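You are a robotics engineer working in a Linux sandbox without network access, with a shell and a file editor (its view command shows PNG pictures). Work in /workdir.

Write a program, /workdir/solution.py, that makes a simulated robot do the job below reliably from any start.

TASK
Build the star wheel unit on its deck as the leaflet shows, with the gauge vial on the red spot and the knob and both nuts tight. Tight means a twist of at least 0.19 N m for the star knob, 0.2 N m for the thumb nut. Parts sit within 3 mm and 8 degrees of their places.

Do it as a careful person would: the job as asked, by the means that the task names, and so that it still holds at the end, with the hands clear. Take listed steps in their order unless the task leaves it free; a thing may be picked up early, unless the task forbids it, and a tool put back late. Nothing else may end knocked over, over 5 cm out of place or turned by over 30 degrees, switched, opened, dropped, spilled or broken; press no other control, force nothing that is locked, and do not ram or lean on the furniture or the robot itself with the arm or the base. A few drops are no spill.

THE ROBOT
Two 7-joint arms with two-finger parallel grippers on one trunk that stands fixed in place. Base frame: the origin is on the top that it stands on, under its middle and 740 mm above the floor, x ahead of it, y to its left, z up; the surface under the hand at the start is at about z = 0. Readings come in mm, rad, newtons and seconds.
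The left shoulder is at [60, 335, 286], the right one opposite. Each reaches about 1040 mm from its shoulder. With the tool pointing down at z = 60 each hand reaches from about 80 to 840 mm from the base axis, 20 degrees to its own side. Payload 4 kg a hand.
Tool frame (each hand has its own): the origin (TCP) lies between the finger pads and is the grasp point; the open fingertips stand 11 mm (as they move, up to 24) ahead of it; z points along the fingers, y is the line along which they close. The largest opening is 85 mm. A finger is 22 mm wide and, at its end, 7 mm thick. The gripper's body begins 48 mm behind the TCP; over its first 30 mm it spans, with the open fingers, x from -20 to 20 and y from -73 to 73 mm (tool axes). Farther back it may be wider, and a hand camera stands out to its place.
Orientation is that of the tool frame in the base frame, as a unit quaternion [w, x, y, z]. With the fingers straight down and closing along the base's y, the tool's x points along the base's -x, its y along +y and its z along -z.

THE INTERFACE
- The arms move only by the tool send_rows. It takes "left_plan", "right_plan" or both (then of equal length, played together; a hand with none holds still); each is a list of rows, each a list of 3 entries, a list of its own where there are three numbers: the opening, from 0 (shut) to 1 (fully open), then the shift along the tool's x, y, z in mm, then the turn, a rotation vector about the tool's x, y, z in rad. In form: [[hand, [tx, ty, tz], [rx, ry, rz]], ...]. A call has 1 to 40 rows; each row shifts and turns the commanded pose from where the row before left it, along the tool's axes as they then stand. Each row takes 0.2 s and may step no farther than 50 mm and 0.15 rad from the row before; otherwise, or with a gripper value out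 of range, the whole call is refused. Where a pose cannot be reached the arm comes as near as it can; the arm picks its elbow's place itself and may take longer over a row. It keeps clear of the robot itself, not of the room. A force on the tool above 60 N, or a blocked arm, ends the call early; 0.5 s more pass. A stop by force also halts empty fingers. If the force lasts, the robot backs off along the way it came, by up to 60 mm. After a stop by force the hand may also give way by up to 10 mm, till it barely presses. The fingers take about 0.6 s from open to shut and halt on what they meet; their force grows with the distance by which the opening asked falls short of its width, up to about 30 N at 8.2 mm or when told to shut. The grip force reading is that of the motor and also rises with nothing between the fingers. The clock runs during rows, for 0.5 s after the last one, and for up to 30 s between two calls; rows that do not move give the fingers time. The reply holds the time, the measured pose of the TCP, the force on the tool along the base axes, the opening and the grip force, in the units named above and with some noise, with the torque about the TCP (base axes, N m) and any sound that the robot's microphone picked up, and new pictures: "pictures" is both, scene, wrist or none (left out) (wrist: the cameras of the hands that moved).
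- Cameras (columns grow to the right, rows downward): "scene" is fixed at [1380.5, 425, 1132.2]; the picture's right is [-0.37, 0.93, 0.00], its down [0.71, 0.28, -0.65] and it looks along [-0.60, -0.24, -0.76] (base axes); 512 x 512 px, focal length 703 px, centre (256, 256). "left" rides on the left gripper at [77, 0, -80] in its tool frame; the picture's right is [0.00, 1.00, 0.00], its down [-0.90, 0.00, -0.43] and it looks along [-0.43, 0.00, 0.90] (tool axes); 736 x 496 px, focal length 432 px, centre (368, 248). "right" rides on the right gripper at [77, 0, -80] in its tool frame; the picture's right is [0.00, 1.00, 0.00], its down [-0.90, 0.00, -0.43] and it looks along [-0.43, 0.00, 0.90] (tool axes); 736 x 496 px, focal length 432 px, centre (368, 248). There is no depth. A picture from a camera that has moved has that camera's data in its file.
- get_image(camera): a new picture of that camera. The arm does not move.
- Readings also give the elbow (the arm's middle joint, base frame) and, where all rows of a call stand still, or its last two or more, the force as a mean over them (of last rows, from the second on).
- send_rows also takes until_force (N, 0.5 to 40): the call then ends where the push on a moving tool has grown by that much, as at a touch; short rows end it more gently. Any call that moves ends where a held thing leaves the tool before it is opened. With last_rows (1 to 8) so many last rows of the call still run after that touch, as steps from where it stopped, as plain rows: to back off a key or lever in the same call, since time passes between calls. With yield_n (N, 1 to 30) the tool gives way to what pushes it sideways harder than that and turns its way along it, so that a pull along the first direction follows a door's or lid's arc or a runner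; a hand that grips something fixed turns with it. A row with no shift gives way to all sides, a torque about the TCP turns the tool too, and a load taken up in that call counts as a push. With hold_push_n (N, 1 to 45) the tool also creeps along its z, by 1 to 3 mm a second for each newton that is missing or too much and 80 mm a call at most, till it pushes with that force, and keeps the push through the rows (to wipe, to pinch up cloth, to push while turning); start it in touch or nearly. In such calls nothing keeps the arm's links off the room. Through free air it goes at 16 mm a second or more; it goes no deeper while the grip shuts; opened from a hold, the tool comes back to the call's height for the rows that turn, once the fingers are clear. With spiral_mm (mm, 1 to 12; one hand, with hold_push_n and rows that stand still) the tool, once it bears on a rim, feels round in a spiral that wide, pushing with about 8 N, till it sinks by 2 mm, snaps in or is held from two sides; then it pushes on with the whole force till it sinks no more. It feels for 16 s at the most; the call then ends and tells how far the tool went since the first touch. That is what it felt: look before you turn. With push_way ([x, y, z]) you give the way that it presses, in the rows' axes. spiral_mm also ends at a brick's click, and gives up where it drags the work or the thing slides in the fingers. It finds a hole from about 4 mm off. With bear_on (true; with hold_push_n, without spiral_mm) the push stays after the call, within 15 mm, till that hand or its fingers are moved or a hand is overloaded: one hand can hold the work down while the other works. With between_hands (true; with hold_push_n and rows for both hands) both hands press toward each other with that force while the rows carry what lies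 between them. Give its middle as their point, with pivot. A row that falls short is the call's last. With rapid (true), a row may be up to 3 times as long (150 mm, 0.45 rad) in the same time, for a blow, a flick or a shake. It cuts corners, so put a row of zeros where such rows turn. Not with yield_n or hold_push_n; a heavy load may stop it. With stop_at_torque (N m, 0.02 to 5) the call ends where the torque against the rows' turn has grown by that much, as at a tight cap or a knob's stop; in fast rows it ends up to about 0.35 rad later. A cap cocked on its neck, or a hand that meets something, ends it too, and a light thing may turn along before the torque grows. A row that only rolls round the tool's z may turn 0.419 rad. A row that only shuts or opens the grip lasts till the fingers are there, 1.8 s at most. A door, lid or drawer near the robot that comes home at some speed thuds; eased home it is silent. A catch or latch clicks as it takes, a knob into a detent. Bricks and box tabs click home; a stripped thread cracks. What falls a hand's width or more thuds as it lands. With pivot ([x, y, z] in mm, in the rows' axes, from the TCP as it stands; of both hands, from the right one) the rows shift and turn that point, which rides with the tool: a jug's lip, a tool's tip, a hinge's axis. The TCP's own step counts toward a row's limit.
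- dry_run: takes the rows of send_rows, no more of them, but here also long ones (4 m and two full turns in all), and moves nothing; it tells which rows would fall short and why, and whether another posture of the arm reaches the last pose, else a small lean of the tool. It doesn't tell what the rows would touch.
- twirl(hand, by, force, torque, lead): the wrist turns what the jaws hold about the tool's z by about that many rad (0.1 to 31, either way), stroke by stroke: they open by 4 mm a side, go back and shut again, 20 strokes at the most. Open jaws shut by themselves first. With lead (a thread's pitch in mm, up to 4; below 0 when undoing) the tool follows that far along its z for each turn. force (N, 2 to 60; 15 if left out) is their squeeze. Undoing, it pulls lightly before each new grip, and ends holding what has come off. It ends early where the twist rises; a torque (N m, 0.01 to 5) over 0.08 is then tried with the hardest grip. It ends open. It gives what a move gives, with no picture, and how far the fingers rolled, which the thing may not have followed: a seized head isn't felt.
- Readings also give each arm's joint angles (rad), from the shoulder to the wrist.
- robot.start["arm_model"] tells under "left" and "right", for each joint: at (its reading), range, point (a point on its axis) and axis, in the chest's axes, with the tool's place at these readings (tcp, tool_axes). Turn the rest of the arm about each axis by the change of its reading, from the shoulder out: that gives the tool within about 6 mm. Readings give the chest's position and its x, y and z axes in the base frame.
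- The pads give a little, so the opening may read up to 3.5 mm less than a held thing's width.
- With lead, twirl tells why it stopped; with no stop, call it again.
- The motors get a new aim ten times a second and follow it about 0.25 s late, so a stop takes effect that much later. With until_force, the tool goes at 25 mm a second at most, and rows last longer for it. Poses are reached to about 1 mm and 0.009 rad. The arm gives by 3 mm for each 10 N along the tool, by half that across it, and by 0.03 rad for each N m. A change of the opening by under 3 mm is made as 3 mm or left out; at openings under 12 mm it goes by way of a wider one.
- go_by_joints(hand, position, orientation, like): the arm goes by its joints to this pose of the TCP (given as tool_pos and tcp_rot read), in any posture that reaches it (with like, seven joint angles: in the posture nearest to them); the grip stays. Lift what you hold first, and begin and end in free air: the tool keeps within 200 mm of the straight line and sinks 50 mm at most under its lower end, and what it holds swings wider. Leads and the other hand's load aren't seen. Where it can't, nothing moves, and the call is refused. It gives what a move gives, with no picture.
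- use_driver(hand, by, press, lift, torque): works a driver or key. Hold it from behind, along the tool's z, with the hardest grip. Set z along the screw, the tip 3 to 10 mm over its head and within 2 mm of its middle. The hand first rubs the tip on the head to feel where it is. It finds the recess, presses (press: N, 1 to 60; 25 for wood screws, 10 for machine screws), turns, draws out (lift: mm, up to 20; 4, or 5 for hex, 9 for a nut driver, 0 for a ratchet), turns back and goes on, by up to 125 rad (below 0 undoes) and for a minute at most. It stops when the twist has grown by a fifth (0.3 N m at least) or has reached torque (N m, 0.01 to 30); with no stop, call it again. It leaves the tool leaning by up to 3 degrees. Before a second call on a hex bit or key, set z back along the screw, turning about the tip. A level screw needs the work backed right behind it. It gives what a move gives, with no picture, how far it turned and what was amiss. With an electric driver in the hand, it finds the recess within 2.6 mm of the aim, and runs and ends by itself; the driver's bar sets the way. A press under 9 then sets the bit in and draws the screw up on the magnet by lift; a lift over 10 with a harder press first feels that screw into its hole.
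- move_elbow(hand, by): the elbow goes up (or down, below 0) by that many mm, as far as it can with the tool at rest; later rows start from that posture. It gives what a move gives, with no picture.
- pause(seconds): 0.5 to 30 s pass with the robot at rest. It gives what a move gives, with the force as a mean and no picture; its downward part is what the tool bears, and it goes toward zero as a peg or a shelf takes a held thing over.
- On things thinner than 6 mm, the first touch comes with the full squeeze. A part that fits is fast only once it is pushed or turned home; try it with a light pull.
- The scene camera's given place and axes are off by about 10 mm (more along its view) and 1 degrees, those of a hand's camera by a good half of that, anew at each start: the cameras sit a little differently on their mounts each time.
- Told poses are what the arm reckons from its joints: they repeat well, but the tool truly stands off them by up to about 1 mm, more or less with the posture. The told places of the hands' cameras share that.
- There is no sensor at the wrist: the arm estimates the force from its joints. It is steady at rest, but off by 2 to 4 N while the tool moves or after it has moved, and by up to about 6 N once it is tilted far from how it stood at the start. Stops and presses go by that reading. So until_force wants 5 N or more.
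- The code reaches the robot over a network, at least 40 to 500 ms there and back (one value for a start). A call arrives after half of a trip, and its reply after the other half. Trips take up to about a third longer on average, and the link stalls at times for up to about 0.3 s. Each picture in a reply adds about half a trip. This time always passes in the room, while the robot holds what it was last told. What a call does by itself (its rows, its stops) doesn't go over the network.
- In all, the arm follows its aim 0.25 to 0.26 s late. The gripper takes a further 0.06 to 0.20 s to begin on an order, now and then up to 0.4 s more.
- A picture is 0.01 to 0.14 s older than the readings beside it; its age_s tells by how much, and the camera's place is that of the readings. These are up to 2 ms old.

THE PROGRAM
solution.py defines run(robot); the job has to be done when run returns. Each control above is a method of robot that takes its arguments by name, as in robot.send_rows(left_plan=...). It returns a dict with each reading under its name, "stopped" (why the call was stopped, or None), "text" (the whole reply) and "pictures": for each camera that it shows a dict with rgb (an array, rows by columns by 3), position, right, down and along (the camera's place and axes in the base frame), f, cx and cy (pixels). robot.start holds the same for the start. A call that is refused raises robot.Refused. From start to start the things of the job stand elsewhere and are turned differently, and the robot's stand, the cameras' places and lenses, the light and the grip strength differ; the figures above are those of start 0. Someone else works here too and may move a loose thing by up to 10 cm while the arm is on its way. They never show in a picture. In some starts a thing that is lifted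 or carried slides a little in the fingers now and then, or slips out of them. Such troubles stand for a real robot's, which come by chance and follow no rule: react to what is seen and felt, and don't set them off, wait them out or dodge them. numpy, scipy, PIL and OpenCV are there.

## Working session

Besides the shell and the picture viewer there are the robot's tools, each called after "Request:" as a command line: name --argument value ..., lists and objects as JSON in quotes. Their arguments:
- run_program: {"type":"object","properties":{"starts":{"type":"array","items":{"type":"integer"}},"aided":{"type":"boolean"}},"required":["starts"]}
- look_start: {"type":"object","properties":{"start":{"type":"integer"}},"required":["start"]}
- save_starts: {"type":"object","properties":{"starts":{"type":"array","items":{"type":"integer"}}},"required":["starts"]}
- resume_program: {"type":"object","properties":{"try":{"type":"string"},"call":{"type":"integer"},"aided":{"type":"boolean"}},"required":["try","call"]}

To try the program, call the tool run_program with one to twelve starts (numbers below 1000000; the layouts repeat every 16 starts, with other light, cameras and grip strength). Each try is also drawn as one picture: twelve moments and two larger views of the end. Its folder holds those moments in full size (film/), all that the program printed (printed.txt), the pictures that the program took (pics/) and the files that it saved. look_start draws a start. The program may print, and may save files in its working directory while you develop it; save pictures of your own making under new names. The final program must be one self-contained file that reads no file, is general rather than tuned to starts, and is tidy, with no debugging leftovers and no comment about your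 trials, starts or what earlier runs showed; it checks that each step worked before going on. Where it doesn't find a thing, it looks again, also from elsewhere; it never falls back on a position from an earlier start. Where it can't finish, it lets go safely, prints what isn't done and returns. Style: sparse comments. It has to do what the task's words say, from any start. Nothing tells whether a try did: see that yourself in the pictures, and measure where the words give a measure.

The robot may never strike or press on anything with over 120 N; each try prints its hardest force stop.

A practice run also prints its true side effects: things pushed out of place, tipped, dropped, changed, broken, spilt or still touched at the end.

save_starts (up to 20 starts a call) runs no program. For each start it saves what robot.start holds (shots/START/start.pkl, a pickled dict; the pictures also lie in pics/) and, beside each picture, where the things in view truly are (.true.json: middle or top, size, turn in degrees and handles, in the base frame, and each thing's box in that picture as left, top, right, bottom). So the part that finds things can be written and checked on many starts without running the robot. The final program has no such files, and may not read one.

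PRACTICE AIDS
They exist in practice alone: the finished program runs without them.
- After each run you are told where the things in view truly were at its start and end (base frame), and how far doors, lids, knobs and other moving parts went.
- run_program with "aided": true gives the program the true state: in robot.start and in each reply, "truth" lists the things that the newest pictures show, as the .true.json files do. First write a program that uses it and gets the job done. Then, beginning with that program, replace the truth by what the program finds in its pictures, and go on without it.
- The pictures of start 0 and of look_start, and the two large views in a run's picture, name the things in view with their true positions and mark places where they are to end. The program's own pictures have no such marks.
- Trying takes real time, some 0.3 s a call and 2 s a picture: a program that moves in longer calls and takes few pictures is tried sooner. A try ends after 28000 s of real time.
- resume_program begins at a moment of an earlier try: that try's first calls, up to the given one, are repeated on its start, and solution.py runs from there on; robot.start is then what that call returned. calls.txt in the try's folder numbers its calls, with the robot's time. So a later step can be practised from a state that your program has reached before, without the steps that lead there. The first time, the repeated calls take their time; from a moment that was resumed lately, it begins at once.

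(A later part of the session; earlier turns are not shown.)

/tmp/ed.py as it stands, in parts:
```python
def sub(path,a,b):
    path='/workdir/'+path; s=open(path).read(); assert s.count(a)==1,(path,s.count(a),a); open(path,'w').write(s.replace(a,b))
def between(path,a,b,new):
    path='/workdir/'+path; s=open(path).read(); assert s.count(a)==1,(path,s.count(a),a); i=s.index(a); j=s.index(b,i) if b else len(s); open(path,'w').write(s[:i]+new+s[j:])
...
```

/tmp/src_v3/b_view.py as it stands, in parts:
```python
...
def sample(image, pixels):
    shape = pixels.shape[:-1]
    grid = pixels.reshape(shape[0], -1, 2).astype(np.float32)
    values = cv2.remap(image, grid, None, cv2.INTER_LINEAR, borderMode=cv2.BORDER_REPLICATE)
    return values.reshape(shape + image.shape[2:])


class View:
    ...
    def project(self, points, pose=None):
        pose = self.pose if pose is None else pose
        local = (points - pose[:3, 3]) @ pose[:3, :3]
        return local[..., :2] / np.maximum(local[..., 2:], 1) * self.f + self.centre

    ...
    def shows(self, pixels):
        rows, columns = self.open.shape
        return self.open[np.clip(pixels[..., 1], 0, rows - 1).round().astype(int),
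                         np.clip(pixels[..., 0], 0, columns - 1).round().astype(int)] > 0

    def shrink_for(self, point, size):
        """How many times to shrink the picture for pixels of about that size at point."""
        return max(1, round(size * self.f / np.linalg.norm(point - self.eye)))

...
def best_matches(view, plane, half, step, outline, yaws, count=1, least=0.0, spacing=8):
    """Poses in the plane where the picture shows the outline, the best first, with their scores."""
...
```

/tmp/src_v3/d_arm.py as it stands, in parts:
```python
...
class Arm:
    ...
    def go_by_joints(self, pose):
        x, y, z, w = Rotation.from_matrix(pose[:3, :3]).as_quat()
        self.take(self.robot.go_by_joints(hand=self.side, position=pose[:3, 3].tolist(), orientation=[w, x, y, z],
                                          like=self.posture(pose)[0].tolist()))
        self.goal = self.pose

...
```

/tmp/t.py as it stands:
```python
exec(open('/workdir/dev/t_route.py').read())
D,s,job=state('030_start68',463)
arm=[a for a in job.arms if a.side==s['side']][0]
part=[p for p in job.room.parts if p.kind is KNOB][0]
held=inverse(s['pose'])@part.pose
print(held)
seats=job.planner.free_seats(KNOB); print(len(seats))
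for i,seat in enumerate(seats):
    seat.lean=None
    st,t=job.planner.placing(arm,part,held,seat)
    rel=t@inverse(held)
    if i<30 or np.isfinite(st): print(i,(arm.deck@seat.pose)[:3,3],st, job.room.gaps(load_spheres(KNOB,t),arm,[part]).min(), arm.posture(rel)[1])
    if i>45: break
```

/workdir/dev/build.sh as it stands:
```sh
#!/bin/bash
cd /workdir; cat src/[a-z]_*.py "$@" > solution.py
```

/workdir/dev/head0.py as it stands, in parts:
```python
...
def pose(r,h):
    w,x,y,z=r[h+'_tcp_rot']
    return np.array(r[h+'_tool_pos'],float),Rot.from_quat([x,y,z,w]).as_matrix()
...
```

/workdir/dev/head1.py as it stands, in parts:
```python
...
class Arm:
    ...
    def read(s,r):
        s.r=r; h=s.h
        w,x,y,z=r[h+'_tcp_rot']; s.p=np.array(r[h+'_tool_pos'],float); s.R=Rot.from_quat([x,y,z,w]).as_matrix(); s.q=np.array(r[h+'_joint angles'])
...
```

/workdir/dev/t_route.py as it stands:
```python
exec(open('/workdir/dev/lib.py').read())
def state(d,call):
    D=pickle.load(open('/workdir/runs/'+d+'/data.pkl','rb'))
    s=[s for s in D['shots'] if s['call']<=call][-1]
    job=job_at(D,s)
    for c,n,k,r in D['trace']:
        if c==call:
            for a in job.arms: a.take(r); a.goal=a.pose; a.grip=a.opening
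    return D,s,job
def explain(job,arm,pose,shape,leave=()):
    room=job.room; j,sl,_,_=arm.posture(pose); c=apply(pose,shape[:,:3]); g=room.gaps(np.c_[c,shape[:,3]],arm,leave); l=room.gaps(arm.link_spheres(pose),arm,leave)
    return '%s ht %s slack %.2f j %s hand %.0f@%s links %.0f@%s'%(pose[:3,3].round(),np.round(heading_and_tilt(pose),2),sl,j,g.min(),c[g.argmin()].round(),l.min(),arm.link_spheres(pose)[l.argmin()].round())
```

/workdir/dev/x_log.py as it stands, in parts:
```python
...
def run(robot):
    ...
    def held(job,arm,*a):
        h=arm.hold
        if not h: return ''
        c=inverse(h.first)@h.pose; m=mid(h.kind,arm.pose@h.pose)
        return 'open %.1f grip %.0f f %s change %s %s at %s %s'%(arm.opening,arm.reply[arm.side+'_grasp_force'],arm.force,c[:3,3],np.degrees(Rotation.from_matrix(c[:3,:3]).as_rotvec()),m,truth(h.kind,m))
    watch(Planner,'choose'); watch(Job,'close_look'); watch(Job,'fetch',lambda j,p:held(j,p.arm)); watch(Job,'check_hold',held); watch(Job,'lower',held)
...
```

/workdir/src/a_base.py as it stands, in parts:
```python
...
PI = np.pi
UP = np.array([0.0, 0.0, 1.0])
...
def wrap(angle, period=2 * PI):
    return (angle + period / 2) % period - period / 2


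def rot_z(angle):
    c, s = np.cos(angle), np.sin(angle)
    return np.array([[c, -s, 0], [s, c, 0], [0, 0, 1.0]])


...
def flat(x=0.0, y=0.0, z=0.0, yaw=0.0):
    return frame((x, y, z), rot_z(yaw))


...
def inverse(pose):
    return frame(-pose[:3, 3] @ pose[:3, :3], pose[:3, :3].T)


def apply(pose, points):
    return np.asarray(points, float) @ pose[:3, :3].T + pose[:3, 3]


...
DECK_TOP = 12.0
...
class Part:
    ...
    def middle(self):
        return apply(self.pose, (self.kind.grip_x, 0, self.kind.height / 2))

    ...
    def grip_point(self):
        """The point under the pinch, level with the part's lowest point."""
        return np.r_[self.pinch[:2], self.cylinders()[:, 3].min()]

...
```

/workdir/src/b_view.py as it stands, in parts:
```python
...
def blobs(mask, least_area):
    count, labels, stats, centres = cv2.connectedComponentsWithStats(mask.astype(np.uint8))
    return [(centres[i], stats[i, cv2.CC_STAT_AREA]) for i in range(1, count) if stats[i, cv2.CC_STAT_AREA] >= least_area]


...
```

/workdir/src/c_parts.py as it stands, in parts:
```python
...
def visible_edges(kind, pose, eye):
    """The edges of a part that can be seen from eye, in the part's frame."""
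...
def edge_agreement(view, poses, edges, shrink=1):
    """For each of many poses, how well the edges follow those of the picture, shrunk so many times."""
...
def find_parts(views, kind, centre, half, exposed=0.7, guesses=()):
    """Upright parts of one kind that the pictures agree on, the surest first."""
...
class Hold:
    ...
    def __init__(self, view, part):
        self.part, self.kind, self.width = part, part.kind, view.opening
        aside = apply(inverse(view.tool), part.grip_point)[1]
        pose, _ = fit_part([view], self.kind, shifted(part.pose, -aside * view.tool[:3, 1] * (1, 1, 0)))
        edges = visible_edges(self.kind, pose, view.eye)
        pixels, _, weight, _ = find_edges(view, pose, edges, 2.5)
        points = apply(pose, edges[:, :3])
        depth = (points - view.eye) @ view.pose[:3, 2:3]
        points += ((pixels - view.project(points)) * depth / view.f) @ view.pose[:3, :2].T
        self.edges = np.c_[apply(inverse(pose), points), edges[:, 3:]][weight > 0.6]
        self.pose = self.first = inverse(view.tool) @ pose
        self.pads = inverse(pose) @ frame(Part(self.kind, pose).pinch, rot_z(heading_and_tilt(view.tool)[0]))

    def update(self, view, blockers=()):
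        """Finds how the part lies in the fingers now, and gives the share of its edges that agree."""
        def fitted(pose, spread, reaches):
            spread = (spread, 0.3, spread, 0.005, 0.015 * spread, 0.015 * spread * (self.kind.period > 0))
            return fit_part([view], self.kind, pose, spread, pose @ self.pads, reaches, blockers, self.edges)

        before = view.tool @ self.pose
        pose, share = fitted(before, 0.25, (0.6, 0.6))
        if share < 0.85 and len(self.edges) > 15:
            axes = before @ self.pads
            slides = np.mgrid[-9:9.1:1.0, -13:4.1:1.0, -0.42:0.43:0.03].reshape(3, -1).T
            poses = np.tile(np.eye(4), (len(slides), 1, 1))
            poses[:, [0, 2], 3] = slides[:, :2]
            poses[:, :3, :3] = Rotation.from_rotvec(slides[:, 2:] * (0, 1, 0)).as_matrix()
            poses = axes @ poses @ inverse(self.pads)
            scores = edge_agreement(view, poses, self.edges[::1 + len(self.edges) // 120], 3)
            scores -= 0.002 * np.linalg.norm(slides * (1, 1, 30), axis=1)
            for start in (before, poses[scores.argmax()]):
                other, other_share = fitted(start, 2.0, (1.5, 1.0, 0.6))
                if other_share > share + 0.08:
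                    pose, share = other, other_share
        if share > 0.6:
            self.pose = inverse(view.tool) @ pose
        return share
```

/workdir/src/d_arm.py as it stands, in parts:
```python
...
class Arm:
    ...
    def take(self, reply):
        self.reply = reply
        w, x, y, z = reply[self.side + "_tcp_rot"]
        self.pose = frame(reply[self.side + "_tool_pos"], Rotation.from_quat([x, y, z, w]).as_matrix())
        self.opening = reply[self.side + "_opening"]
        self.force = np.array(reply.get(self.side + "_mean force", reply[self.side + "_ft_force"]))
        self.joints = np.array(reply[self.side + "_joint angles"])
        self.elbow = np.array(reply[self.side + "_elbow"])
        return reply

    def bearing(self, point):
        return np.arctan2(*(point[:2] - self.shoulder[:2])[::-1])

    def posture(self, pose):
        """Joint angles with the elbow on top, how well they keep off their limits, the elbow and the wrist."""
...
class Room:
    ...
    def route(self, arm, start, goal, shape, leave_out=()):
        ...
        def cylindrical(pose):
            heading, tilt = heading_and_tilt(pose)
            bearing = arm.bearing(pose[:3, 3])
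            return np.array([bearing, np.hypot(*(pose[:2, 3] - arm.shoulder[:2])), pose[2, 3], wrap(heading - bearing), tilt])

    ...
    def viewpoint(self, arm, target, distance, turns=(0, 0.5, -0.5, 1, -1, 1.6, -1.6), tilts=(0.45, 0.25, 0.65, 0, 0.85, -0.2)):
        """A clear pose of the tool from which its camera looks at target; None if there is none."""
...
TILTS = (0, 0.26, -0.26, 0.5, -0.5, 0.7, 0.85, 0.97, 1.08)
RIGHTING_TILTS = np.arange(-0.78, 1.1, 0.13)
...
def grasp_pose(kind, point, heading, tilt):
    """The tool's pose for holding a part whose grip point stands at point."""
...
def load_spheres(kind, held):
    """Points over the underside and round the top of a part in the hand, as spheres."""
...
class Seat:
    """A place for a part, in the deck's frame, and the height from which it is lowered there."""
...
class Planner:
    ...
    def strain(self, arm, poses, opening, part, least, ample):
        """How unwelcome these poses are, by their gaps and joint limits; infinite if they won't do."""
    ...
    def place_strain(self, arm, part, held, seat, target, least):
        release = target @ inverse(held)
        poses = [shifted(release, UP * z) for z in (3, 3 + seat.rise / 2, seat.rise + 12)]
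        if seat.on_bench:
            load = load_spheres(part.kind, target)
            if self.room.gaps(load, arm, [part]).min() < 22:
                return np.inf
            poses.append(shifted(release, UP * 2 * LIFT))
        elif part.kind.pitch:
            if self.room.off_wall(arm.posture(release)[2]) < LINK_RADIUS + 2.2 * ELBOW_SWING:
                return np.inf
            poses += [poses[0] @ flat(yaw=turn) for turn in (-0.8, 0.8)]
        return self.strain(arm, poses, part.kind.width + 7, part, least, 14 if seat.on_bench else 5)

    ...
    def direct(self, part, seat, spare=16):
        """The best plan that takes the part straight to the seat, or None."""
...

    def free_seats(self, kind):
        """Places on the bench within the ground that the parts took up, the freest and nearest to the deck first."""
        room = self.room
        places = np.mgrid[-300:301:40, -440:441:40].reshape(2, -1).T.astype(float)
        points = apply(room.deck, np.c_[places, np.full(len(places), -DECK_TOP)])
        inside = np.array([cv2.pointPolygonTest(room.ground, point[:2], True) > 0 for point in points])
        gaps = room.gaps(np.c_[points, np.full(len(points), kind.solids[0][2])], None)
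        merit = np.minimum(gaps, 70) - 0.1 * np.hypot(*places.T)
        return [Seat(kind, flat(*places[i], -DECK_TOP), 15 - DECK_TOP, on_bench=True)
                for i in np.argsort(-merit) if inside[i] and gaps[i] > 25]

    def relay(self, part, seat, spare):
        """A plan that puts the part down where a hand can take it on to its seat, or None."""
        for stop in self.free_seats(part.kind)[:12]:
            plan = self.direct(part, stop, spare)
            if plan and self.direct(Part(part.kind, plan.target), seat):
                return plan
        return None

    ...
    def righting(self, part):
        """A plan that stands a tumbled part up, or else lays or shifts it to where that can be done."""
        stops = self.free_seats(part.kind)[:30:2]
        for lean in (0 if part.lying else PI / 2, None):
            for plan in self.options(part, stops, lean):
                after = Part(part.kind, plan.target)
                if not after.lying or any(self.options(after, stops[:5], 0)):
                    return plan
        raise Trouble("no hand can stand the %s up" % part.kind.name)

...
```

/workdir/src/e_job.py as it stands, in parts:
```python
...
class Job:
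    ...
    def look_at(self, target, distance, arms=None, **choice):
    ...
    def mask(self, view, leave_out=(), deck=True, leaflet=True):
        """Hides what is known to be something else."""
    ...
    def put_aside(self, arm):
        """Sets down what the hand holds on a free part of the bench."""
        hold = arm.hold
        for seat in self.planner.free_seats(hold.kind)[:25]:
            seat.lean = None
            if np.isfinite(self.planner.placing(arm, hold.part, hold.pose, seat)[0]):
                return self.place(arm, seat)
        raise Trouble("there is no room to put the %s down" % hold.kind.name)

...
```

```bash
cd /workdir; cp -r src /tmp/src_v4; cat > /tmp/e.py <<'E'
exec(open('/workdir/dev/ed.py').read())
between(D,'    def free_seats(self, kind):','    def relay(self','''    def free_seats(self, part):
        """Places on the bench within the ground that the parts took up, the freest and nearest to the deck first."""
        room, chosen = self.room, []
        places = np.mgrid[-300:301:20, -440:441:20].reshape(2, -1).T.astype(float)
        points = apply(room.deck, np.c_[places, np.full(len(places), -DECK_TOP)])
        inside = np.array([cv2.pointPolygonTest(room.ground, point[:2], True) > -10 for point in points])
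        gaps = room.gaps(np.c_[points, np.full(len(points), part.kind.solids[0][2])], None, [part])
        for i in np.argsort(0.1 * np.hypot(*places.T) - np.minimum(gaps, 70)):
            if inside[i] and gaps[i] > 10 and all(np.linalg.norm(places[i] - other) > 35 for other in chosen):
                chosen.append(places[i])
        return [Seat(part.kind, flat(*place, -DECK_TOP), 15 - DECK_TOP, on_bench=True) for place in chosen]

''')
sub(D,'self.free_seats(part.kind)[:12]','self.free_seats(part)[:16]')
sub(D,'self.free_seats(part.kind)[:30:2]','self.free_seats(part)[:30:2]')
sub(J,'self.planner.free_seats(hold.kind)[:25]','self.planner.free_seats(hold.part)')
sub(D,'''        if seat.on_bench:
            load = load_spheres(part.kind, target)
            if self.room.gaps(load, arm, [part]).min() < 22:
                return np.inf
''','''        crowded = 0
        if seat.on_bench:
            crowded = max(0, 22 - self.room.gaps(load_spheres(part.kind, target), arm, [part]).min())
            if crowded > 14 - least:
                return np.inf
''')
sub(D,'''        return self.strain(arm, poses, part.kind.width + 7, part, least, 14 if seat.on_bench else 5)''','''        return self.strain(arm, poses, part.kind.width + 7, part, least, 14 if seat.on_bench else 5) + crowded / 5''')
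E
cat dev/ed.py; python3 /tmp/e.py; sed -i 's/free_seats(part.kind)/free_seats(part)/' dev/*.py; sed -i 's/free_seats(KNOB)/free_seats(part)/' /tmp/t.py; python3 /tmp/t.py; cat dev/t_mc.py
```

```text
def sub(path,a,b):
    path='/workdir/'+path; s=open(path).read(); assert s.count(a)==1,(path,s.count(a),a); open(path,'w').write(s.replace(a,b))
def between(path,a,b,new):
    path='/workdir/'+path; s=open(path).read(); assert s.count(a)==1,(path,s.count(a),a); i=s.index(a); j=s.index(b,i) if b else len(s); open(path,'w').write(s[:i]+new+s[j:])
A,B,C,D,J='src/a_base.py','src/b_view.py','src/c_parts.py','src/d_arm.py','src/e_job.py'
[[-0.22 -0.98  0.   -0.22]
 [-0.98  0.22  0.   -0.03]
 [-0.01 -0.   -1.   35.81]
 [ 0.    0.    0.    1.  ]]
40
0 [ 850.55 -139.55    0.12] inf 69.44810559327226 -1.9541894587682906
1 [ 890.55 -139.46    0.12] inf 85.12427623094013 -2.2990073598539813
2 [350.19  19.35   0.12] 0.001336045842172601 52.343292033504746 0.3398119500899307
3 [310.15  39.26   0.12] 0.0012083820334510427 39.47189249129197 0.26416090349797416
4 [350.11  59.35   0.12] 0.00020087255047120906 34.047169812331674 0.28795699252981155
5 [730.46 -99.81   0.12] inf 35.78614574836985 -0.726662669442685
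6 [ 810.5  -119.64    0.12] inf 41.078333847719286 -1.5092964145707197
7 [350.28 -20.65   0.12] 0.0007612341118048953 32.68944441864014 0.3951210570854421
8 [729.97 120.19   0.12] 0.45849005882021227 33.869932499468305 0.21032525460967236
9 [ 770.5  -119.72    0.12] inf 37.10425011057116 -1.1701513745233842
10 [870.46 -99.5    0.12] inf 41.26031345620259 -1.9314835067926868
11 [569.84 179.83   0.12] 0.0011892576185074568 22.884149719470837 0.5256165463741452
12 [609.84 179.92   0.12] 0.000805924493268425 22.90858717538295 0.5897351107262908
13 [689.84 180.1    0.12] 0.00034068402729094284 27.6626758141472 0.7139628826207862
14 [370.02  99.39   0.12] 0.003881856219464094 23.47316426236353 0.26756417643805475
15 [649.84 180.01   0.12] 0.0005331461217531751 22.93302475379 0.6526168520847239
16 [ 610.55 -140.08    0.12] inf 26.014762764870383 -0.005403381316406239
17 [ 550.5  -120.21    0.12] 1.7929839762381494 13.31114375588354 0.5560002673562701
18 [ 510.5  -120.3     0.12] 1.7820973631104282 13.335469817316115 0.7018435872795554
19 [270.15  39.17   0.12] 0.07597389163567567 27.02477786804198 0.21597370854537243
20 [ 650.55 -139.99    0.12] inf 26.035941174407498 -0.31217927260824924
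21 [ 470.5  -120.39    0.12] 1.8749067494794245 13.967704296607186 0.6549279531460498
22 [ 690.5  -119.9     0.12] inf 16.381446500201264 -0.5092943502716856
23 [350.37 -60.65   0.12] 0.6794053491599373 19.128615261222436 0.44754868452850516
24 [390.24  -0.56   0.12] 1.7145879010578589 13.48751631082848 0.414085567663391
25 [390.15  39.44   0.12] 1.7055901519127423 13.511845698716739 0.365535280338256
26 [710.1   60.14   0.12] 2.120691959548621 13.958335777286925 0.1931518577434815
27 [710.37 -59.86   0.12] inf 14.56246101067309 -0.3462482422284017
28 [369.93 139.39   0.12] 0.6955965071932213 19.68841447478923 0.22278245069774247
29 [549.75 219.79   0.12] 0.9251720260612173 17.723818564681366 0.47361623957619303
31 [ 250.5  -120.87    0.12] 0.05442976447354493 24.68362996992562 0.4520985112373318
32 [230.19  19.08   0.12] 0.10068700978593513 25.397177469166834 0.20848486861889323
33 [509.71 239.7    0.12] 1.1162667806791564 17.320686952789913 0.39930815275629916
34 [250.41 -80.87   0.12] 0.002984869323870132 22.687382608948038 0.38942824238579565
35 [290.06  79.22   0.12] 1.3440034312908076 16.341679382019368 0.1850258504875061
36 [469.71 239.61   0.12] 1.1152247796610473 16.708564591978064 0.3364851199013037
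37 [310.24  -0.74   0.12] 1.8523484756332171 13.020763566588004 0.3188794925510796
38 [310.33 -40.74   0.12] 1.8819680405971047 14.280201340630937 0.38232152916034623
39 [269.97 119.17   0.12] 2.04798268957015 14.108463463582925 0.08800239470921847
exec(open('/workdir/dev/lib.py').read())
import os
if not os.path.exists('/tmp/layouts.pkl'):
    L=[]
    for d in sorted(glob.glob('/workdir/runs/01[156]_*')):
        D=pickle.load(open(d+'/data.pkl','rb')); n=int(d.split('start')[1])
        st=D.get('start') or pickle.load(open(f'/workdir/shots/{n%16}/start.pkl','rb'))
        L.append((n%16,dict(start=st,arms=D['arms'],leaflet=D['leaflet'],truth=D['truth'])))
    pickle.dump(L,open('/tmp/layouts.pkl','wb'))
mode,seed=sys.argv[1],int(sys.argv[2]); rng=np.random.default_rng(seed); BAD=[]
def routes(job,b):
    room,arm,p=job.room,b.arm,b.part; held=inverse(b.grasp())@p.pose; bad=''
    if room.route(arm,arm.parking,b.hover(),hand_spheres(b.opening)) is None: bad+='(IN)'
    sh=np.vstack([hand_spheres(p.kind.width),load_spheres(p.kind,held)]); top=shifted(b.target,UP*(b.seat.rise+10))@inverse(held)
    if room.route(arm,shifted(b.grasp(),UP*LIFT),top,sh,[p]) is None: bad+='(CARRY)' if room.route(arm,shifted(b.grasp(),UP*LIFT),arm.parking,sh,[p]) is None or room.route(arm,arm.parking,top,sh,[p]) is None else '(via)'
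    keep=p.pose; p.pose=b.target
    if room.route(arm,shifted(top,UP*15),arm.parking,hand_spheres(p.kind.width+7)) is None: bad+='(OUT)'
    p.pose=keep
    if bad: BAD.append((n,[(q.kind.name,q.pose,q.fitted,q.lost) for q in room.parts],bad,arm.side,b.hover(),b.grasp(),top,sh,room.parts.index(p)))
    return bad
for n,D in pickle.load(open('/tmp/layouts.pkl','rb'))[int(sys.argv[3]):int(sys.argv[4])]:
    job=job_at(D,dict(parts=[])); room=job.room
    room.parts=[from_truth(t) for t in D['truth'] if t['name'] in KN]
    room.ground=cv2.convexHull(np.array([p.grip_point[:2] for p in room.parts],np.float32))
    out=[]; t0=time.time()
    for seats in seats_in_order():
        for i in range(len(seats)):
            kind=seats[0].kind; p=[q for q in room.parts if q.kind is kind and not q.fitted][0]; keep=p.pose
            def free(): return room.gaps(load_spheres(kind,p.pose),None,[p]).min()>(1 if mode=='t' else 8) and not room.over_deck(p.middle)
            for lean in kind.leans if mode=='t' and kind in (NUT,SLEEVE,KNOB,VIAL) else (0,)*3 if mode=='m' else ():
                for _ in range(80):
                    p.pose=flat(*(keep[:2,3]+rng.normal(0,30,2)),0,rng.uniform(0,7))@resting(kind,lean,0) if lean else shifted(keep,np.r_[polar(rng.uniform(50,100),rng.uniform(0,7)),0])
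                    if free(): break
                else: continue
                s='%s%.0f'%(kind.name.split()[-1][:3],np.degrees(lean)); at=p.middle.round()[:2]
                for _ in range(4):
                    try: b=job.planner.choose(seats[i:])
                    except Trouble: s+=':NONE%s'%at; break
                    s+=':%s%s%s'%('~'*b.rough,b.arm.side[0],routes(job,b))
                    if not b.seat.on_bench or b.part is not p: break
                    p.pose=b.target
                    if lean and p.upright: break
                else: s+=':LOOP'
                if mode=='t' or 'N' in s or '(' in s or 'LOOP' in s: out.append(s)
            p.pose=keep
            for _ in range(3):
                b=job.planner.choose(seats[i:]); bad=routes(job,b)
                if bad: out.append('MAIN '+kind.name+bad)
                b.part.pose=b.target; b.part.fitted=not b.seat.on_bench
                if b.part.fitted: break
    print(n,' '.join(out),'%.0fs'%(time.time()-t0),flush=True)
pickle.dump(BAD,open('/tmp/bad_%s%s.pkl'%(mode,sys.argv[3]),'wb'))
```

```bash
cd /workdir; awk 'length>120 {print FILENAME":"FNR": "length": "$0}' src/*.py; python3 -m pyflakes --version 2>/dev/null; python3 - <<'E'
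import ast,re,glob
src=''.join(open(f).read() for f in sorted(glob.glob('/workdir/src/*.py')))
t=ast.parse(src)
names=set()
for n in ast.walk(t):
    if isinstance(n,(ast.FunctionDef,ast.ClassDef)): names.add(n.name)
for n in t.body:
    if isinstance(n,ast.Assign):
        for x in ast.walk(n.targets[0]):
            if isinstance(x,ast.Name): names.add(x.id)
for n in sorted(names):
    if len(re.findall(r'\b'+n+r'\b',src))<2: print('unused',n)
for a in set(re.findall(r'self\.(\w+)',src)):
    if len(re.findall(r'\.'+a+r'\b',src))<2: print('attr',a)
E
```

```text
src/b_view.py:179: 122:     return [(centres[i], stats[i, cv2.CC_STAT_AREA]) for i in range(1, count) if stats[i, cv2.CC_STAT_AREA] >= least_area]
src/b_view.py:217: 122:             inner, outer = (view.project(apply(deck, places[:, None] + (rim + k * inward) @ rot_z(yaw).T - DECK_TOP * UP))
src/b_view.py:219: 123:             step = np.clip(sample(light, inner) - sample(light, outer), -0.2, 0.35) * view.shows(outer) * view.shows(inner)
src/c_parts.py:126: 126:                 scores = edge_agreement(view, poses, visible_edges(kind, guess, view.eye), view.shrink_for(guess[:3, 3], 0.7))
src/c_parts.py:135: 130:     found = best_matches(view, flat(*centre[:2], centre[2] + top), half, step, outline - (kind.grip_x, 0, 0, 0), yaws, count, 0.2)
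src/c_parts.py:167: 122:         if good and not any(np.linalg.norm(point - part.grip_point) < (6 if part.score > 0.6 else 1.5) for part in parts):
src/d_arm.py:80: 122:         self.take(self.robot.go_by_joints(hand=self.side, position=self.parking[:3, 3].tolist(), orientation=[w, x, y, z],
src/d_arm.py:239: 126:             return np.array([bearing, np.hypot(*(pose[:2, 3] - arm.shoulder[:2])), pose[2, 3], wrap(heading - bearing), tilt])
src/d_arm.py:270: 128:     def viewpoint(self, arm, target, distance, turns=(0, 0.5, -0.5, 1, -1, 1.6, -1.6), tilts=(0.45, 0.25, 0.65, 0, 0.85, -0.2)):
src/d_arm.py:378: 129:             return grasp_pose(part.kind, np.r_[part.middle[:2], part.grip_point[2] + 4.5 - part.kind.grip_z], heading, self.tilt)
src/d_arm.py:456: 125:             tilts, first, step = TILTS if seat.lean is None else RIGHTING_TILTS, part.axis_heading, PI if aligned else PI / 6
src/d_arm.py:526: 122:         options = [[(part, self.direct(part, seat)) for part, seat in zip(order, seats)] for order in permutations(parts)]
src/e_job.py:9: 121:            ((-220, -300), (0, -400), (220, -380), (230, -150), (230, 170), (220, 400), (0, 300), (-220, 220), (-170, 0)))
src/e_job.py:76: 129:         for arm in arms or sorted(self.arms, key=lambda arm: np.linalg.norm(target - arm.shoulder) - 120 * (arm is self.active)):
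src/e_job.py:116: 131:                 view = self.look_at(target, distance + lift, [arm], turns=(turn, 0.7 * turn), tilts=(tilt, tilt + 0.2, tilt - 0.2))
src/e_job.py:163: 123:                     found = find_parts([self.mask(view) for view in views], kind, apply(room.deck, (0, 0, -DECK_TOP)), 540)
src/e_job.py:185: 138:         found = [part for part in found if room.gaps(np.array([(*part.middle, -3)]), None, [stray])[0] > min(kind.width, kind.height) / 2]
src/e_job.py:211: 134:                 view = self.look_at(near, 320, turns=(turn, 0.6 * turn, turn + 0.5, turn - 0.5), tilts=(tilt, 0.45, 0.65, 0.25, 0.85))
src/e_job.py:368: 127:                 view = self.look_at(part.grip_point + UP * part.kind.height, 200, turns=(turn, 0.5 * turn), tilts=(0.65, 0.45))
unused run
attr inspect
attr find_bench
attr entry
attr force
attr fetch
attr calibrate
attr righting
attr take_stock
attr sweep
attr run_down
attr first
attr pocket
attr tighten
attr seek
attr lower
attr grasps
attr close_look
```

```bash
cd /workdir; cat > /tmp/e.py <<'E'
exec(open('/workdir/dev/ed.py').read())
sub(B,'''    return [(centres[i], stats[i, cv2.CC_STAT_AREA]) for i in range(1, count) if stats[i, cv2.CC_STAT_AREA] >= least_area]''',
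'''    return [(centre, area) for centre, area in zip(centres[1:], stats[1:, cv2.CC_STAT_AREA]) if area >= least_area]''')
sub(B,'count, labels, stats, centres = cv2','_, _, stats, centres = cv2')
sub(B,'''            inner, outer = (view.project(apply(deck, places[:, None] + (rim + k * inward) @ rot_z(yaw).T - DECK_TOP * UP))
                            for k in (5, -5))
            step = np.clip(sample(light, inner) - sample(light, outer), -0.2, 0.35) * view.shows(outer) * view.shows(inner)
            score = step.mean(1) / 0.35
''','''            rims = (places[:, None] + (rim + k * inward) @ rot_z(yaw).T - DECK_TOP * UP for k in (5, -5))
            inner, outer = (view.project(apply(deck, points)) for points in rims)
            step = np.clip(sample(light, inner) - sample(light, outer), -0.2, 0.35)
            score = (step * view.shows(outer) * view.shows(inner)).mean(1) / 0.35
''')
sub(C,'''                scores = edge_agreement(view, poses, visible_edges(kind, guess, view.eye), view.shrink_for(guess[:3, 3], 0.7))
''','''                edges = visible_edges(kind, guess, view.eye)
                scores = edge_agreement(view, poses, edges, view.shrink_for(guess[:3, 3], 0.7))
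''')
sub(C,'''    found = best_matches(view, flat(*centre[:2], centre[2] + top), half, step, outline - (kind.grip_x, 0, 0, 0), yaws, count, 0.2)
''','''    level = flat(*centre[:2], centre[2] + top)
    found = best_matches(view, level, half, step, outline - (kind.grip_x, 0, 0, 0), yaws, count, 0.2)
''')
sub(C,'''        if good and not any(np.linalg.norm(point - part.grip_point) < (6 if part.score > 0.6 else 1.5) for part in parts):
''','''        known = any(np.linalg.norm(point - part.grip_point) < (6 if part.score > 0.6 else 1.5) for part in parts)
        if good and not known:
''')
sub(C,'self.pose = self.first = inverse','self.pose = inverse')
sub(D,'''        self.force = np.array(reply.get(self.side + "_mean force", reply[self.side + "_ft_force"]))
''','')
sub(D,'''        self.take(self.robot.go_by_joints(hand=self.side, position=self.parking[:3, 3].tolist(), orientation=[w, x, y, z],
                                          like=self.posture(self.parking)[0].tolist()))''','''        self.take(self.robot.go_by_joints(hand=self.side, position=self.parking[:3, 3].tolist(),
                                          orientation=[w, x, y, z], like=self.posture(self.parking)[0].tolist()))''')
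sub(D,'''            bearing = arm.bearing(pose[:3, 3])
            return np.array([bearing, np.hypot(*(pose[:2, 3] - arm.shoulder[:2])), pose[2, 3], wrap(heading - bearing), tilt])''','''            bearing, radius = arm.bearing(pose[:3, 3]), np.hypot(*(pose[:2, 3] - arm.shoulder[:2]))
            return np.array([bearing, radius, pose[2, 3], wrap(heading - bearing), tilt])''')
sub(D,'''    def viewpoint(self, arm, target, distance, turns=(0, 0.5, -0.5, 1, -1, 1.6, -1.6), tilts=(0.45, 0.25, 0.65, 0, 0.85, -0.2)):''',
'''    def viewpoint(self, arm, target, distance, turns=(0, 0.5, -0.5, 1, -1, 1.6, -1.6),
                  tilts=(0.45, 0.25, 0.65, 0, 0.85, -0.2)):''')
sub(D,'''            return grasp_pose(part.kind, np.r_[part.middle[:2], part.grip_point[2] + 4.5 - part.kind.grip_z], heading, self.tilt)''',
'''            low = np.r_[part.middle[:2], part.grip_point[2] + 4.5 - part.kind.grip_z]
            return grasp_pose(part.kind, low, heading, self.tilt)''')
sub(D,'''            tilts, first, step = TILTS if seat.lean is None else RIGHTING_TILTS, part.axis_heading, PI if aligned else PI / 6''',
'''            tilts = TILTS if seat.lean is None else RIGHTING_TILTS
            first, step = part.axis_heading, PI if aligned else PI / 6''')
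sub(D,'''        options = [[(part, self.direct(part, seat)) for part, seat in zip(order, seats)] for order in permutations(parts)]''',
'''        options = [[(part, self.direct(part, seat)) for part, seat in zip(order, seats)]
                   for order in permutations(parts)]''')
sub(J,'''           ((-220, -300), (0, -400), (220, -380), (230, -150), (230, 170), (220, 400), (0, 300), (-220, 220), (-170, 0)))''',
'''           ((-220, -300), (0, -400), (220, -380), (230, -150), (230, 170), (220, 400), (0, 300), (-220, 220),
            (-170, 0)))''')
sub(J,'''        for arm in arms or sorted(self.arms, key=lambda arm: np.linalg.norm(target - arm.shoulder) - 120 * (arm is self.active)):
''','''        nearest = sorted(self.arms, key=lambda arm: np.linalg.norm(target - arm.shoulder) - 120 * (arm is self.active))
        for arm in arms or nearest:
''')
sub(J,'''                view = self.look_at(target, distance + lift, [arm], turns=(turn, 0.7 * turn), tilts=(tilt, tilt + 0.2, tilt - 0.2))''',
'''                view = self.look_at(target, distance + lift, [arm], turns=(turn, 0.7 * turn),
                                    tilts=(tilt, tilt + 0.2, tilt - 0.2))''')
sub(J,'''                    found = find_parts([self.mask(view) for view in views], kind, apply(room.deck, (0, 0, -DECK_TOP)), 540)''',
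'''                    masked = [self.mask(view) for view in views]
                    found = find_parts(masked, kind, apply(room.deck, (0, 0, -DECK_TOP)), 540)''')
sub(J,'''        found = [part for part in found if room.gaps(np.array([(*part.middle, -3)]), None, [stray])[0] > min(kind.width, kind.height) / 2]
''','''        core = min(kind.width, kind.height) / 2 - 3
        found = [part for part in found if room.gaps(np.array([(*part.middle, core)]), None, [stray])[0] > 0]
''')
sub(J,'''                view = self.look_at(near, 320, turns=(turn, 0.6 * turn, turn + 0.5, turn - 0.5), tilts=(tilt, 0.45, 0.65, 0.25, 0.85))''',
'''                view = self.look_at(near, 320, turns=(turn, 0.6 * turn, turn + 0.5, turn - 0.5),
                                    tilts=(tilt, 0.45, 0.65, 0.25, 0.85))''')
sub(J,'''                view = self.look_at(part.grip_point + UP * part.kind.height, 200, turns=(turn, 0.5 * turn), tilts=(0.65, 0.45))''',
'''                top = part.grip_point + UP * part.kind.height
                view = self.look_at(top, 200, turns=(turn, 0.5 * turn), tilts=(0.65, 0.45))''')
sub('dev/x_log.py',"c=inverse(h.first)@h.pose;","h.first=getattr(h,'first',h.pose); c=inverse(h.first)@h.pose;")
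sub('dev/x_log.py',"arm.reply[arm.side+'_grasp_force'],arm.force,","arm.reply[arm.side+'_grasp_force'],np.round(arm.reply[arm.side+'_ft_force'],1),")
E
python3 /tmp/e.py; awk 'length>120 {print FILENAME":"FNR": "length": "$0}' src/*.py; dev/build.sh; python3 -c "import solution"; (timeout 500 python3 dev/t_mc.py t 5 0 3 &  timeout 500 python3 dev/t_mc.py m 5 6 10; wait)
```

```text
5  48s
0 sle90:~l:r sle90:~l:r nut72:~l:l nut90:l nut180:r:l nut72:r nut90:l nut180:r:l via90:~r:l kno54:r kno90:l kno180:l:l 64s
15 gui0:NONE[ 668. -244.] gui0:NONE[ 600. -214.] 74s
8 sle90:~l:r sle90:~l:r nut72:r nut90:r nut180:l:r nut72:r nut90:r nut180:l:r via90:~l:r kno54:l kno90:l kno180:l:l 97s
6  42s
7  36s
1 sle90:r sle90:~l:l nut72:~l:l nut90:l nut180:l:l nut72:l nut90:r nut180:r:l via90:~l:l kno54:l kno90:l kno180:l:l 86s
```

Request:
run_program --starts '[100,101,102,103]'

```text
start 100: the program ran to its end; ended at 1460 s after 588 calls; force stops 0; side effects: none; picture: runs/031_start100/film.png
truly, at the start (base frame, mm): bronze collar middle [381.0, 201.0, 5.0], turned -42.0 degrees; white star wheel middle [620.0, 291.0, 11.0], turned 88.0 degrees; black spacer middle [409.0, -122.0, 7.0], turned -19.0 degrees; blue star wheel middle [792.0, 6.0, 11.0], turned 148.0 degrees; curved guide middle [158.0, -111.0, 6.0], turned 64.0 degrees; red gauge vial middle [884.0, -138.0, 39.0], turned -5.0 degrees; clamp disc middle [488.0, 185.0, 5.0], turned -140.0 degrees; steel sleeve middle [274.0, -11.0, 11.0], turned -98.0 degrees; steel sleeve middle [406.0, -52.0, 11.0], turned 167.0 degrees; star knob middle [334.0, -38.0, 14.0], turned -135.0 degrees; thumb nut middle [318.0, 120.0, 13.0], turned 75.0 degrees; thumb nut middle [220.0, 86.0, 13.0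], turned 100.0 degrees; leaflet middle [550.0, -288.0, 133.0], turned -180.0 degrees
truly, at the end (base frame, mm): white star wheel middle [550.0, 0.0, 33.0], turned 90.0 degrees; blue star wheel middle [550.0, 0.0, 69.0], turned 90.0 degrees; curved guide middle [550.0, 82.0, 40.0], turned 180.0 degrees; red gauge vial middle [549.0, 65.0, 51.0], turned -95.0 degrees; clamp disc middle [550.0, 0.0, 85.0], turned -152.0 degrees; star knob middle [550.0, 0.0, 105.0], turned -116.0 degrees; thumb nut middle [478.0, 75.0, 59.0], turned 58.0 degrees; thumb nut middle [622.0, 75.0, 59.0], turned 105.0 degrees; leaflet middle [550.0, -288.0, 133.0], turned -180.0 degrees
The star wheel unit is built.

start 101: the program ran to its end; ended at 1454 s after 580 calls; force stops 0; side effects: none; picture: runs/031_start101/film.png
truly, at the start (base frame, mm): bronze collar middle [543.0, 192.0, 5.0], turned -91.0 degrees; white star wheel middle [759.0, 212.0, 11.0], turned 101.0 degrees; black spacer middle [361.0, 77.0, 7.0], turned 37.0 degrees; blue star wheel middle [847.0, -35.0, 11.0], turned 42.0 degrees; curved guide middle [294.0, -131.0, 6.0], turned 164.0 degrees; red gauge vial middle [880.0, 223.0, 39.0], turned -100.0 degrees; clamp disc middle [372.0, -330.0, 5.0], turned -20.0 degrees; steel sleeve middle [304.0, 51.0, 11.0], turned 163.0 degrees; steel sleeve middle [309.0, 223.0, 11.0], turned -15.0 degrees; star knob middle [463.0, 244.0, 14.0], turned -96.0 degrees; thumb nut middle [428.0, 64.0, 13.0], turned -9.0 degrees; thumb nut middle [168.0, -35.0, 13.0], turned -110.0 degrees; leaflet middle [684.0, -243.0, 133.0], turned -179.0 degrees
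truly, at the end (base frame, mm): white star wheel middle [600.0, 0.0, 33.0], turned 90.0 degrees; blue star wheel middle [600.0, 0.0, 69.0], turned 0.0 degrees; curved guide middle [600.0, 82.0, 40.0], turned -180.0 degrees; red gauge vial middle [600.0, 64.0, 51.0], turned -169.0 degrees; clamp disc middle [600.0, 1.0, 85.0], turned 15.0 degrees; star knob middle [600.0, 0.0, 105.0], turned -117.0 degrees; thumb nut middle [528.0, 75.0, 59.0], turned -24.0 degrees; thumb nut middle [672.0, 75.0, 59.0], turned -74.0 degrees; leaflet middle [684.0, -243.0, 133.0], turned -179.0 degrees
The star wheel unit is built.

start 102: the program ran to its end; ended at 1617 s after 583 calls; force stops 0; side effects: none; picture: runs/031_start102/film.png
truly, at the start (base frame, mm): bronze collar middle [558.0, 293.0, 5.0], turned 82.0 degrees; white star wheel middle [802.0, 176.0, 11.0], turned 2.0 degrees; black spacer middle [408.0, -71.0, 7.0], turned -7.0 degrees; blue star wheel middle [825.0, -87.0, 11.0], turned 153.0 degrees; curved guide middle [259.0, -142.0, 6.0], turned 119.0 degrees; red gauge vial middle [973.0, -216.0, 39.0], turned -5.0 degrees; clamp disc middle [401.0, 49.0, 5.0], turned -88.0 degrees; steel sleeve middle [258.0, 123.0, 11.0], turned 152.0 degrees; steel sleeve middle [303.0, 62.0, 11.0], turned 136.0 degrees; star knob middle [419.0, 206.0, 14.0], turned 16.0 degrees; thumb nut middle [474.0, -168.0, 13.0], turned 75.0 degrees; thumb nut middle [162.0, 2.0, 13.0], turned 128.0 degrees
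truly, at the end (base frame, mm): white star wheel middle [600.0, 0.0, 33.0], turned 0.0 degrees; blue star wheel middle [600.0, 0.0, 69.0], turned 180.0 degrees; curved guide middle [600.0, 82.0, 40.0], turned 180.0 degrees; red gauge vial middle [600.0, 64.0, 51.0], turned -42.0 degrees; clamp disc middle [600.0, 0.0, 85.0], turned -79.0 degrees; star knob middle [600.0, 0.0, 105.0], turned 11.0 degrees; thumb nut middle [528.0, 75.0, 59.0], turned 67.0 degrees; thumb nut middle [672.0, 75.0, 59.0], turned 142.0 degrees; leaflet middle [678.0, -313.0, 133.0], turned -180.0 degrees
The star wheel unit is built.

start 103: the program ran to its end; ended at 4855 s after 2359 calls; force stops 0; side effects: none; picture: runs/031_start103/film.png
truly, at the start (base frame, mm): bronze collar middle [572.0, 184.0, 5.0], turned 92.0 degrees; white star wheel middle [827.0, 129.0, 11.0], turned 9.0 degrees; black spacer middle [408.0, 27.0, 7.0], turned -74.0 degrees; blue star wheel middle [916.0, -48.0, 11.0], turned -179.0 degrees; curved guide middle [298.0, -135.0, 6.0], turned 168.0 degrees; red gauge vial middle [762.0, -125.0, 39.0], turned -113.0 degrees; clamp disc middle [608.0, -143.0, 5.0], turned 78.0 degrees; steel sleeve middle [660.0, 173.0, 11.0], turned 162.0 degrees; steel sleeve middle [275.0, 7.0, 11.0], turned 35.0 degrees; star knob middle [208.0, 43.0, 14.0], turned -58.0 degrees; thumb nut middle [347.0, -17.0, 13.0], turned -74.0 degrees; thumb nut middle [455.0, 197.0, 13.0], turned 103.0 degrees; leaflet middle [651.0, -298.0, 133.0], turned 179.0 degrees
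truly, at the end (base frame, mm): white star wheel middle [600.0, 0.0, 33.0], turned 1.0 degrees; blue star wheel middle [600.0, 0.0, 69.0], turned -90.0 degrees; curved guide middle [298.0, -135.0, 6.0], turned 168.0 degrees; red gauge vial middle [762.0, -125.0, 39.0], turned -113.0 degrees; clamp disc middle [608.0, -143.0, 5.0], turned 78.0 degrees; steel sleeve middle [660.0, 173.0, 11.0], turned 162.0 degrees; steel sleeve middle [1059.0, 22.0, 10.0], turned -97.0 degrees; star knob middle [208.0, 43.0, 14.0], turned -58.0 degrees; thumb nut middle [347.0, -17.0, 13.0], turned -74.0 degrees; thumb nut middle [455.0, 197.0, 13.0], turned 103.0 degrees; leaflet middle [651.0, -298.0, 133.0], turned 179.0 degrees
Trying again: the black spacer slipped out of the fingers
Trying again: the black spacer slipped out of the fingers
Trying again: the steel sleeve slipped out of the fingers
Trying again: the steel sleeve slipped out of the fingers
Trying again: the steel sleeve is not where it was
Trying again: the steel sleeve is not where it was
Trying again: the steel sleeve is not where it was
Trying again: the steel sleeve was missed
Trying again: the steel sleeve is not where it was
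Trying again: the steel sleeve was missed
Trying again: the steel sleeve was missed
Trying again: the steel sleeve is not where it was
Trying again: the steel sleeve is not where it was
Trying again: the steel sleeve is not where it was
Trying again: the steel sleeve is not where it was
Trying again: the steel sleeve is not where it was
Trying again: the steel sleeve is not where it was
Trying again: the steel sleeve is not where it was
Stopped: the steel sleeve could not be put in its place
Not done: fitting the steel sleeve, fitting the steel sleeve, fitting the curved guide, fitting the thumb nut, fitting the thumb nut, fitting the red gauge vial, fitting the clamp disc, fitting the star knob
```

View /workdir/runs/031_start103/film.png

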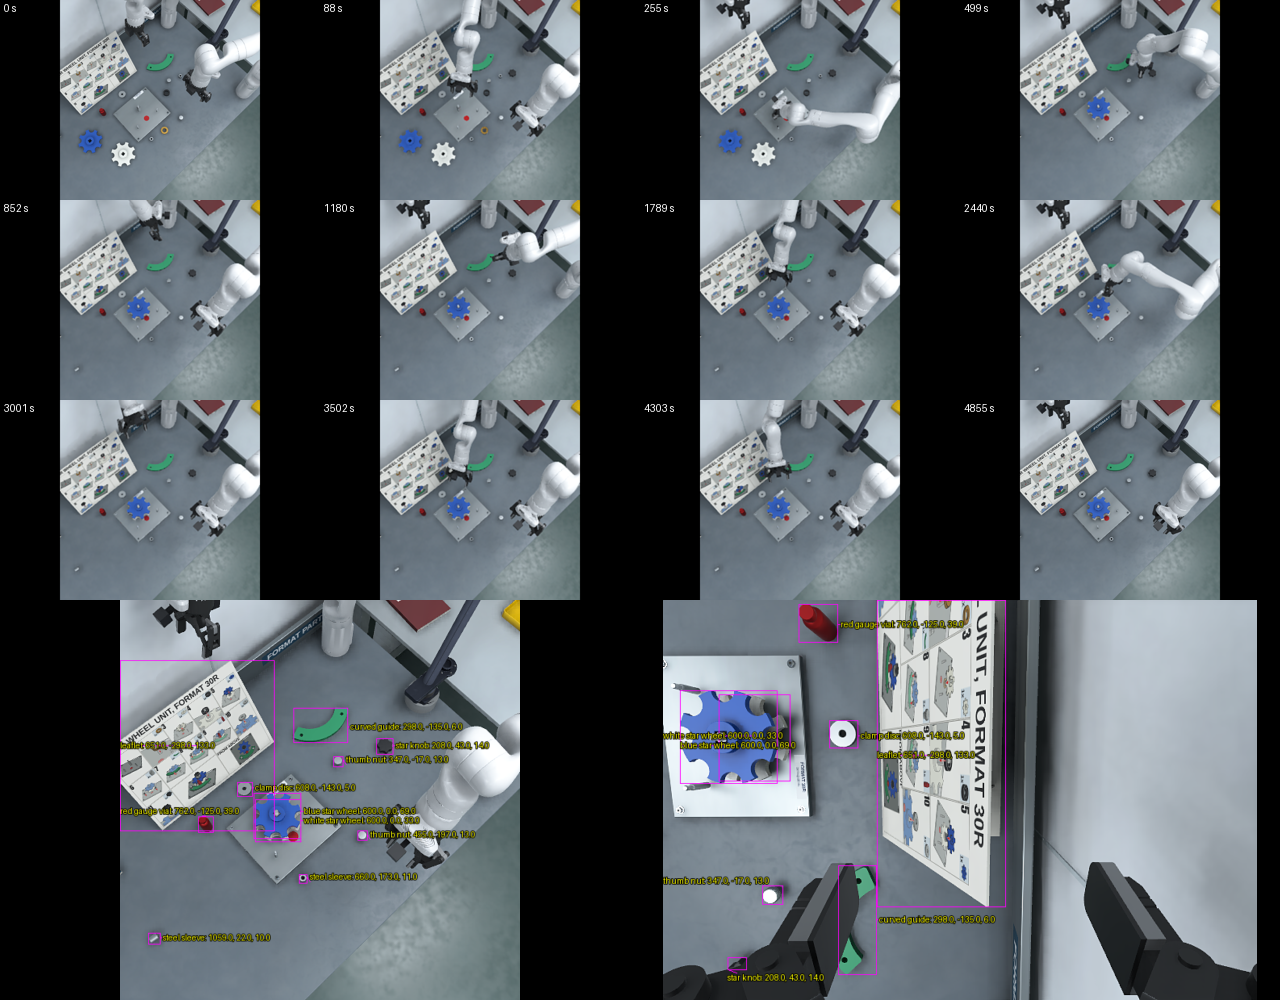

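```bash
cd /workdir; ls runs/031_start103 runs/031_start103/pics | head -30; ls runs/031_start103/pics | wc -l; head -c 1500 runs/031_start103/calls.txt; grep -n -i "slip\|left the\|stopped" runs/031_start103/calls.txt | head -20 | cut -c1-300
```

```text
runs/031_start103:
calls.txt
film
film.png
pics
printed.txt
solution.py

runs/031_start103/pics:
000_left.json
000_left.png
000_right.json
000_right.png
000_scene.json
000_scene.png
007_left.json
007_left.png
008_right.json
008_right.png
009_scene.json
009_scene.png
012_left.json
012_left.png
014_left.json
014_left.png
021_left.json
021_left.png
024_left.json
024_left.png
026_left.json
872
1 0.9 s send_rows
2 9.8 s go_by_joints
3 10.8 s send_rows
4 19.2 s go_by_joints
5 20.3 s send_rows
6 21.6 s send_rows
7 22.2 s get_image
8 39.8 s send_rows
9 40.9 s send_rows
10 43.9 s send_rows
11 45.0 s send_rows
12 47.5 s move_elbow
13 49.0 s move_elbow
14 50.2 s move_elbow
15 52.9 s send_rows
16 54.0 s send_rows
17 57.8 s send_rows
18 58.9 s send_rows
19 61.7 s send_rows
20 62.8 s send_rows
21 66.6 s send_rows
22 67.7 s send_rows
23 70.7 s send_rows
24 71.8 s send_rows
25 74.7 s move_elbow
26 76.0 s move_elbow
27 77.2 s move_elbow
28 82.2 s send_rows
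29 86.5 s send_rows
30 87.7 s send_rows
31 90.0 s send_rows
32 91.8 s send_rows
33 92.9 s send_rows
34 95.9 s send_rows
35 97.0 s send_rows
36 100.8 s send_rows
37 101.9 s send_rows
38 104.8 s send_rows
39 105.9 s send_rows
40 109.7 s send_rows
41 110.8 s send_rows
42 112.6 s move_elbow
43 113.8 s move_elbow
44 115.0 s move_elbow
45 117.1 s send_rows
46 118.8 s move_elbow
47 120.3 s send_rows
48 121.4 s send_rows
49 123.0 s move_elbow
50 124.2 s move_elbow
51 125.6 s move_elbow
52 127.1 s send_rows
53 128.6 s send_rows
54 130.1 s send_rows
55 131.8 s send_rows
56 133.7 s send_rows
57 139.0 s send_rows
58 140.1 s send_rows
59 145.6 s send_rows
60 147.3 s send_rows
61 148.6 s send_rows
62 150.1 s send_rows
63 151.4 s send_rows
64 152.7 s send_rows
65 154.0 s send_rows
66 155.6 s send_rows
67 157.0 s send_rows
68 158.1 s send_rows
69 160.1 s send_rows
70 161.8 s send_rows
71 163.3 s send_rows
72 164.9 s send_rows
73 166.4 s send
```

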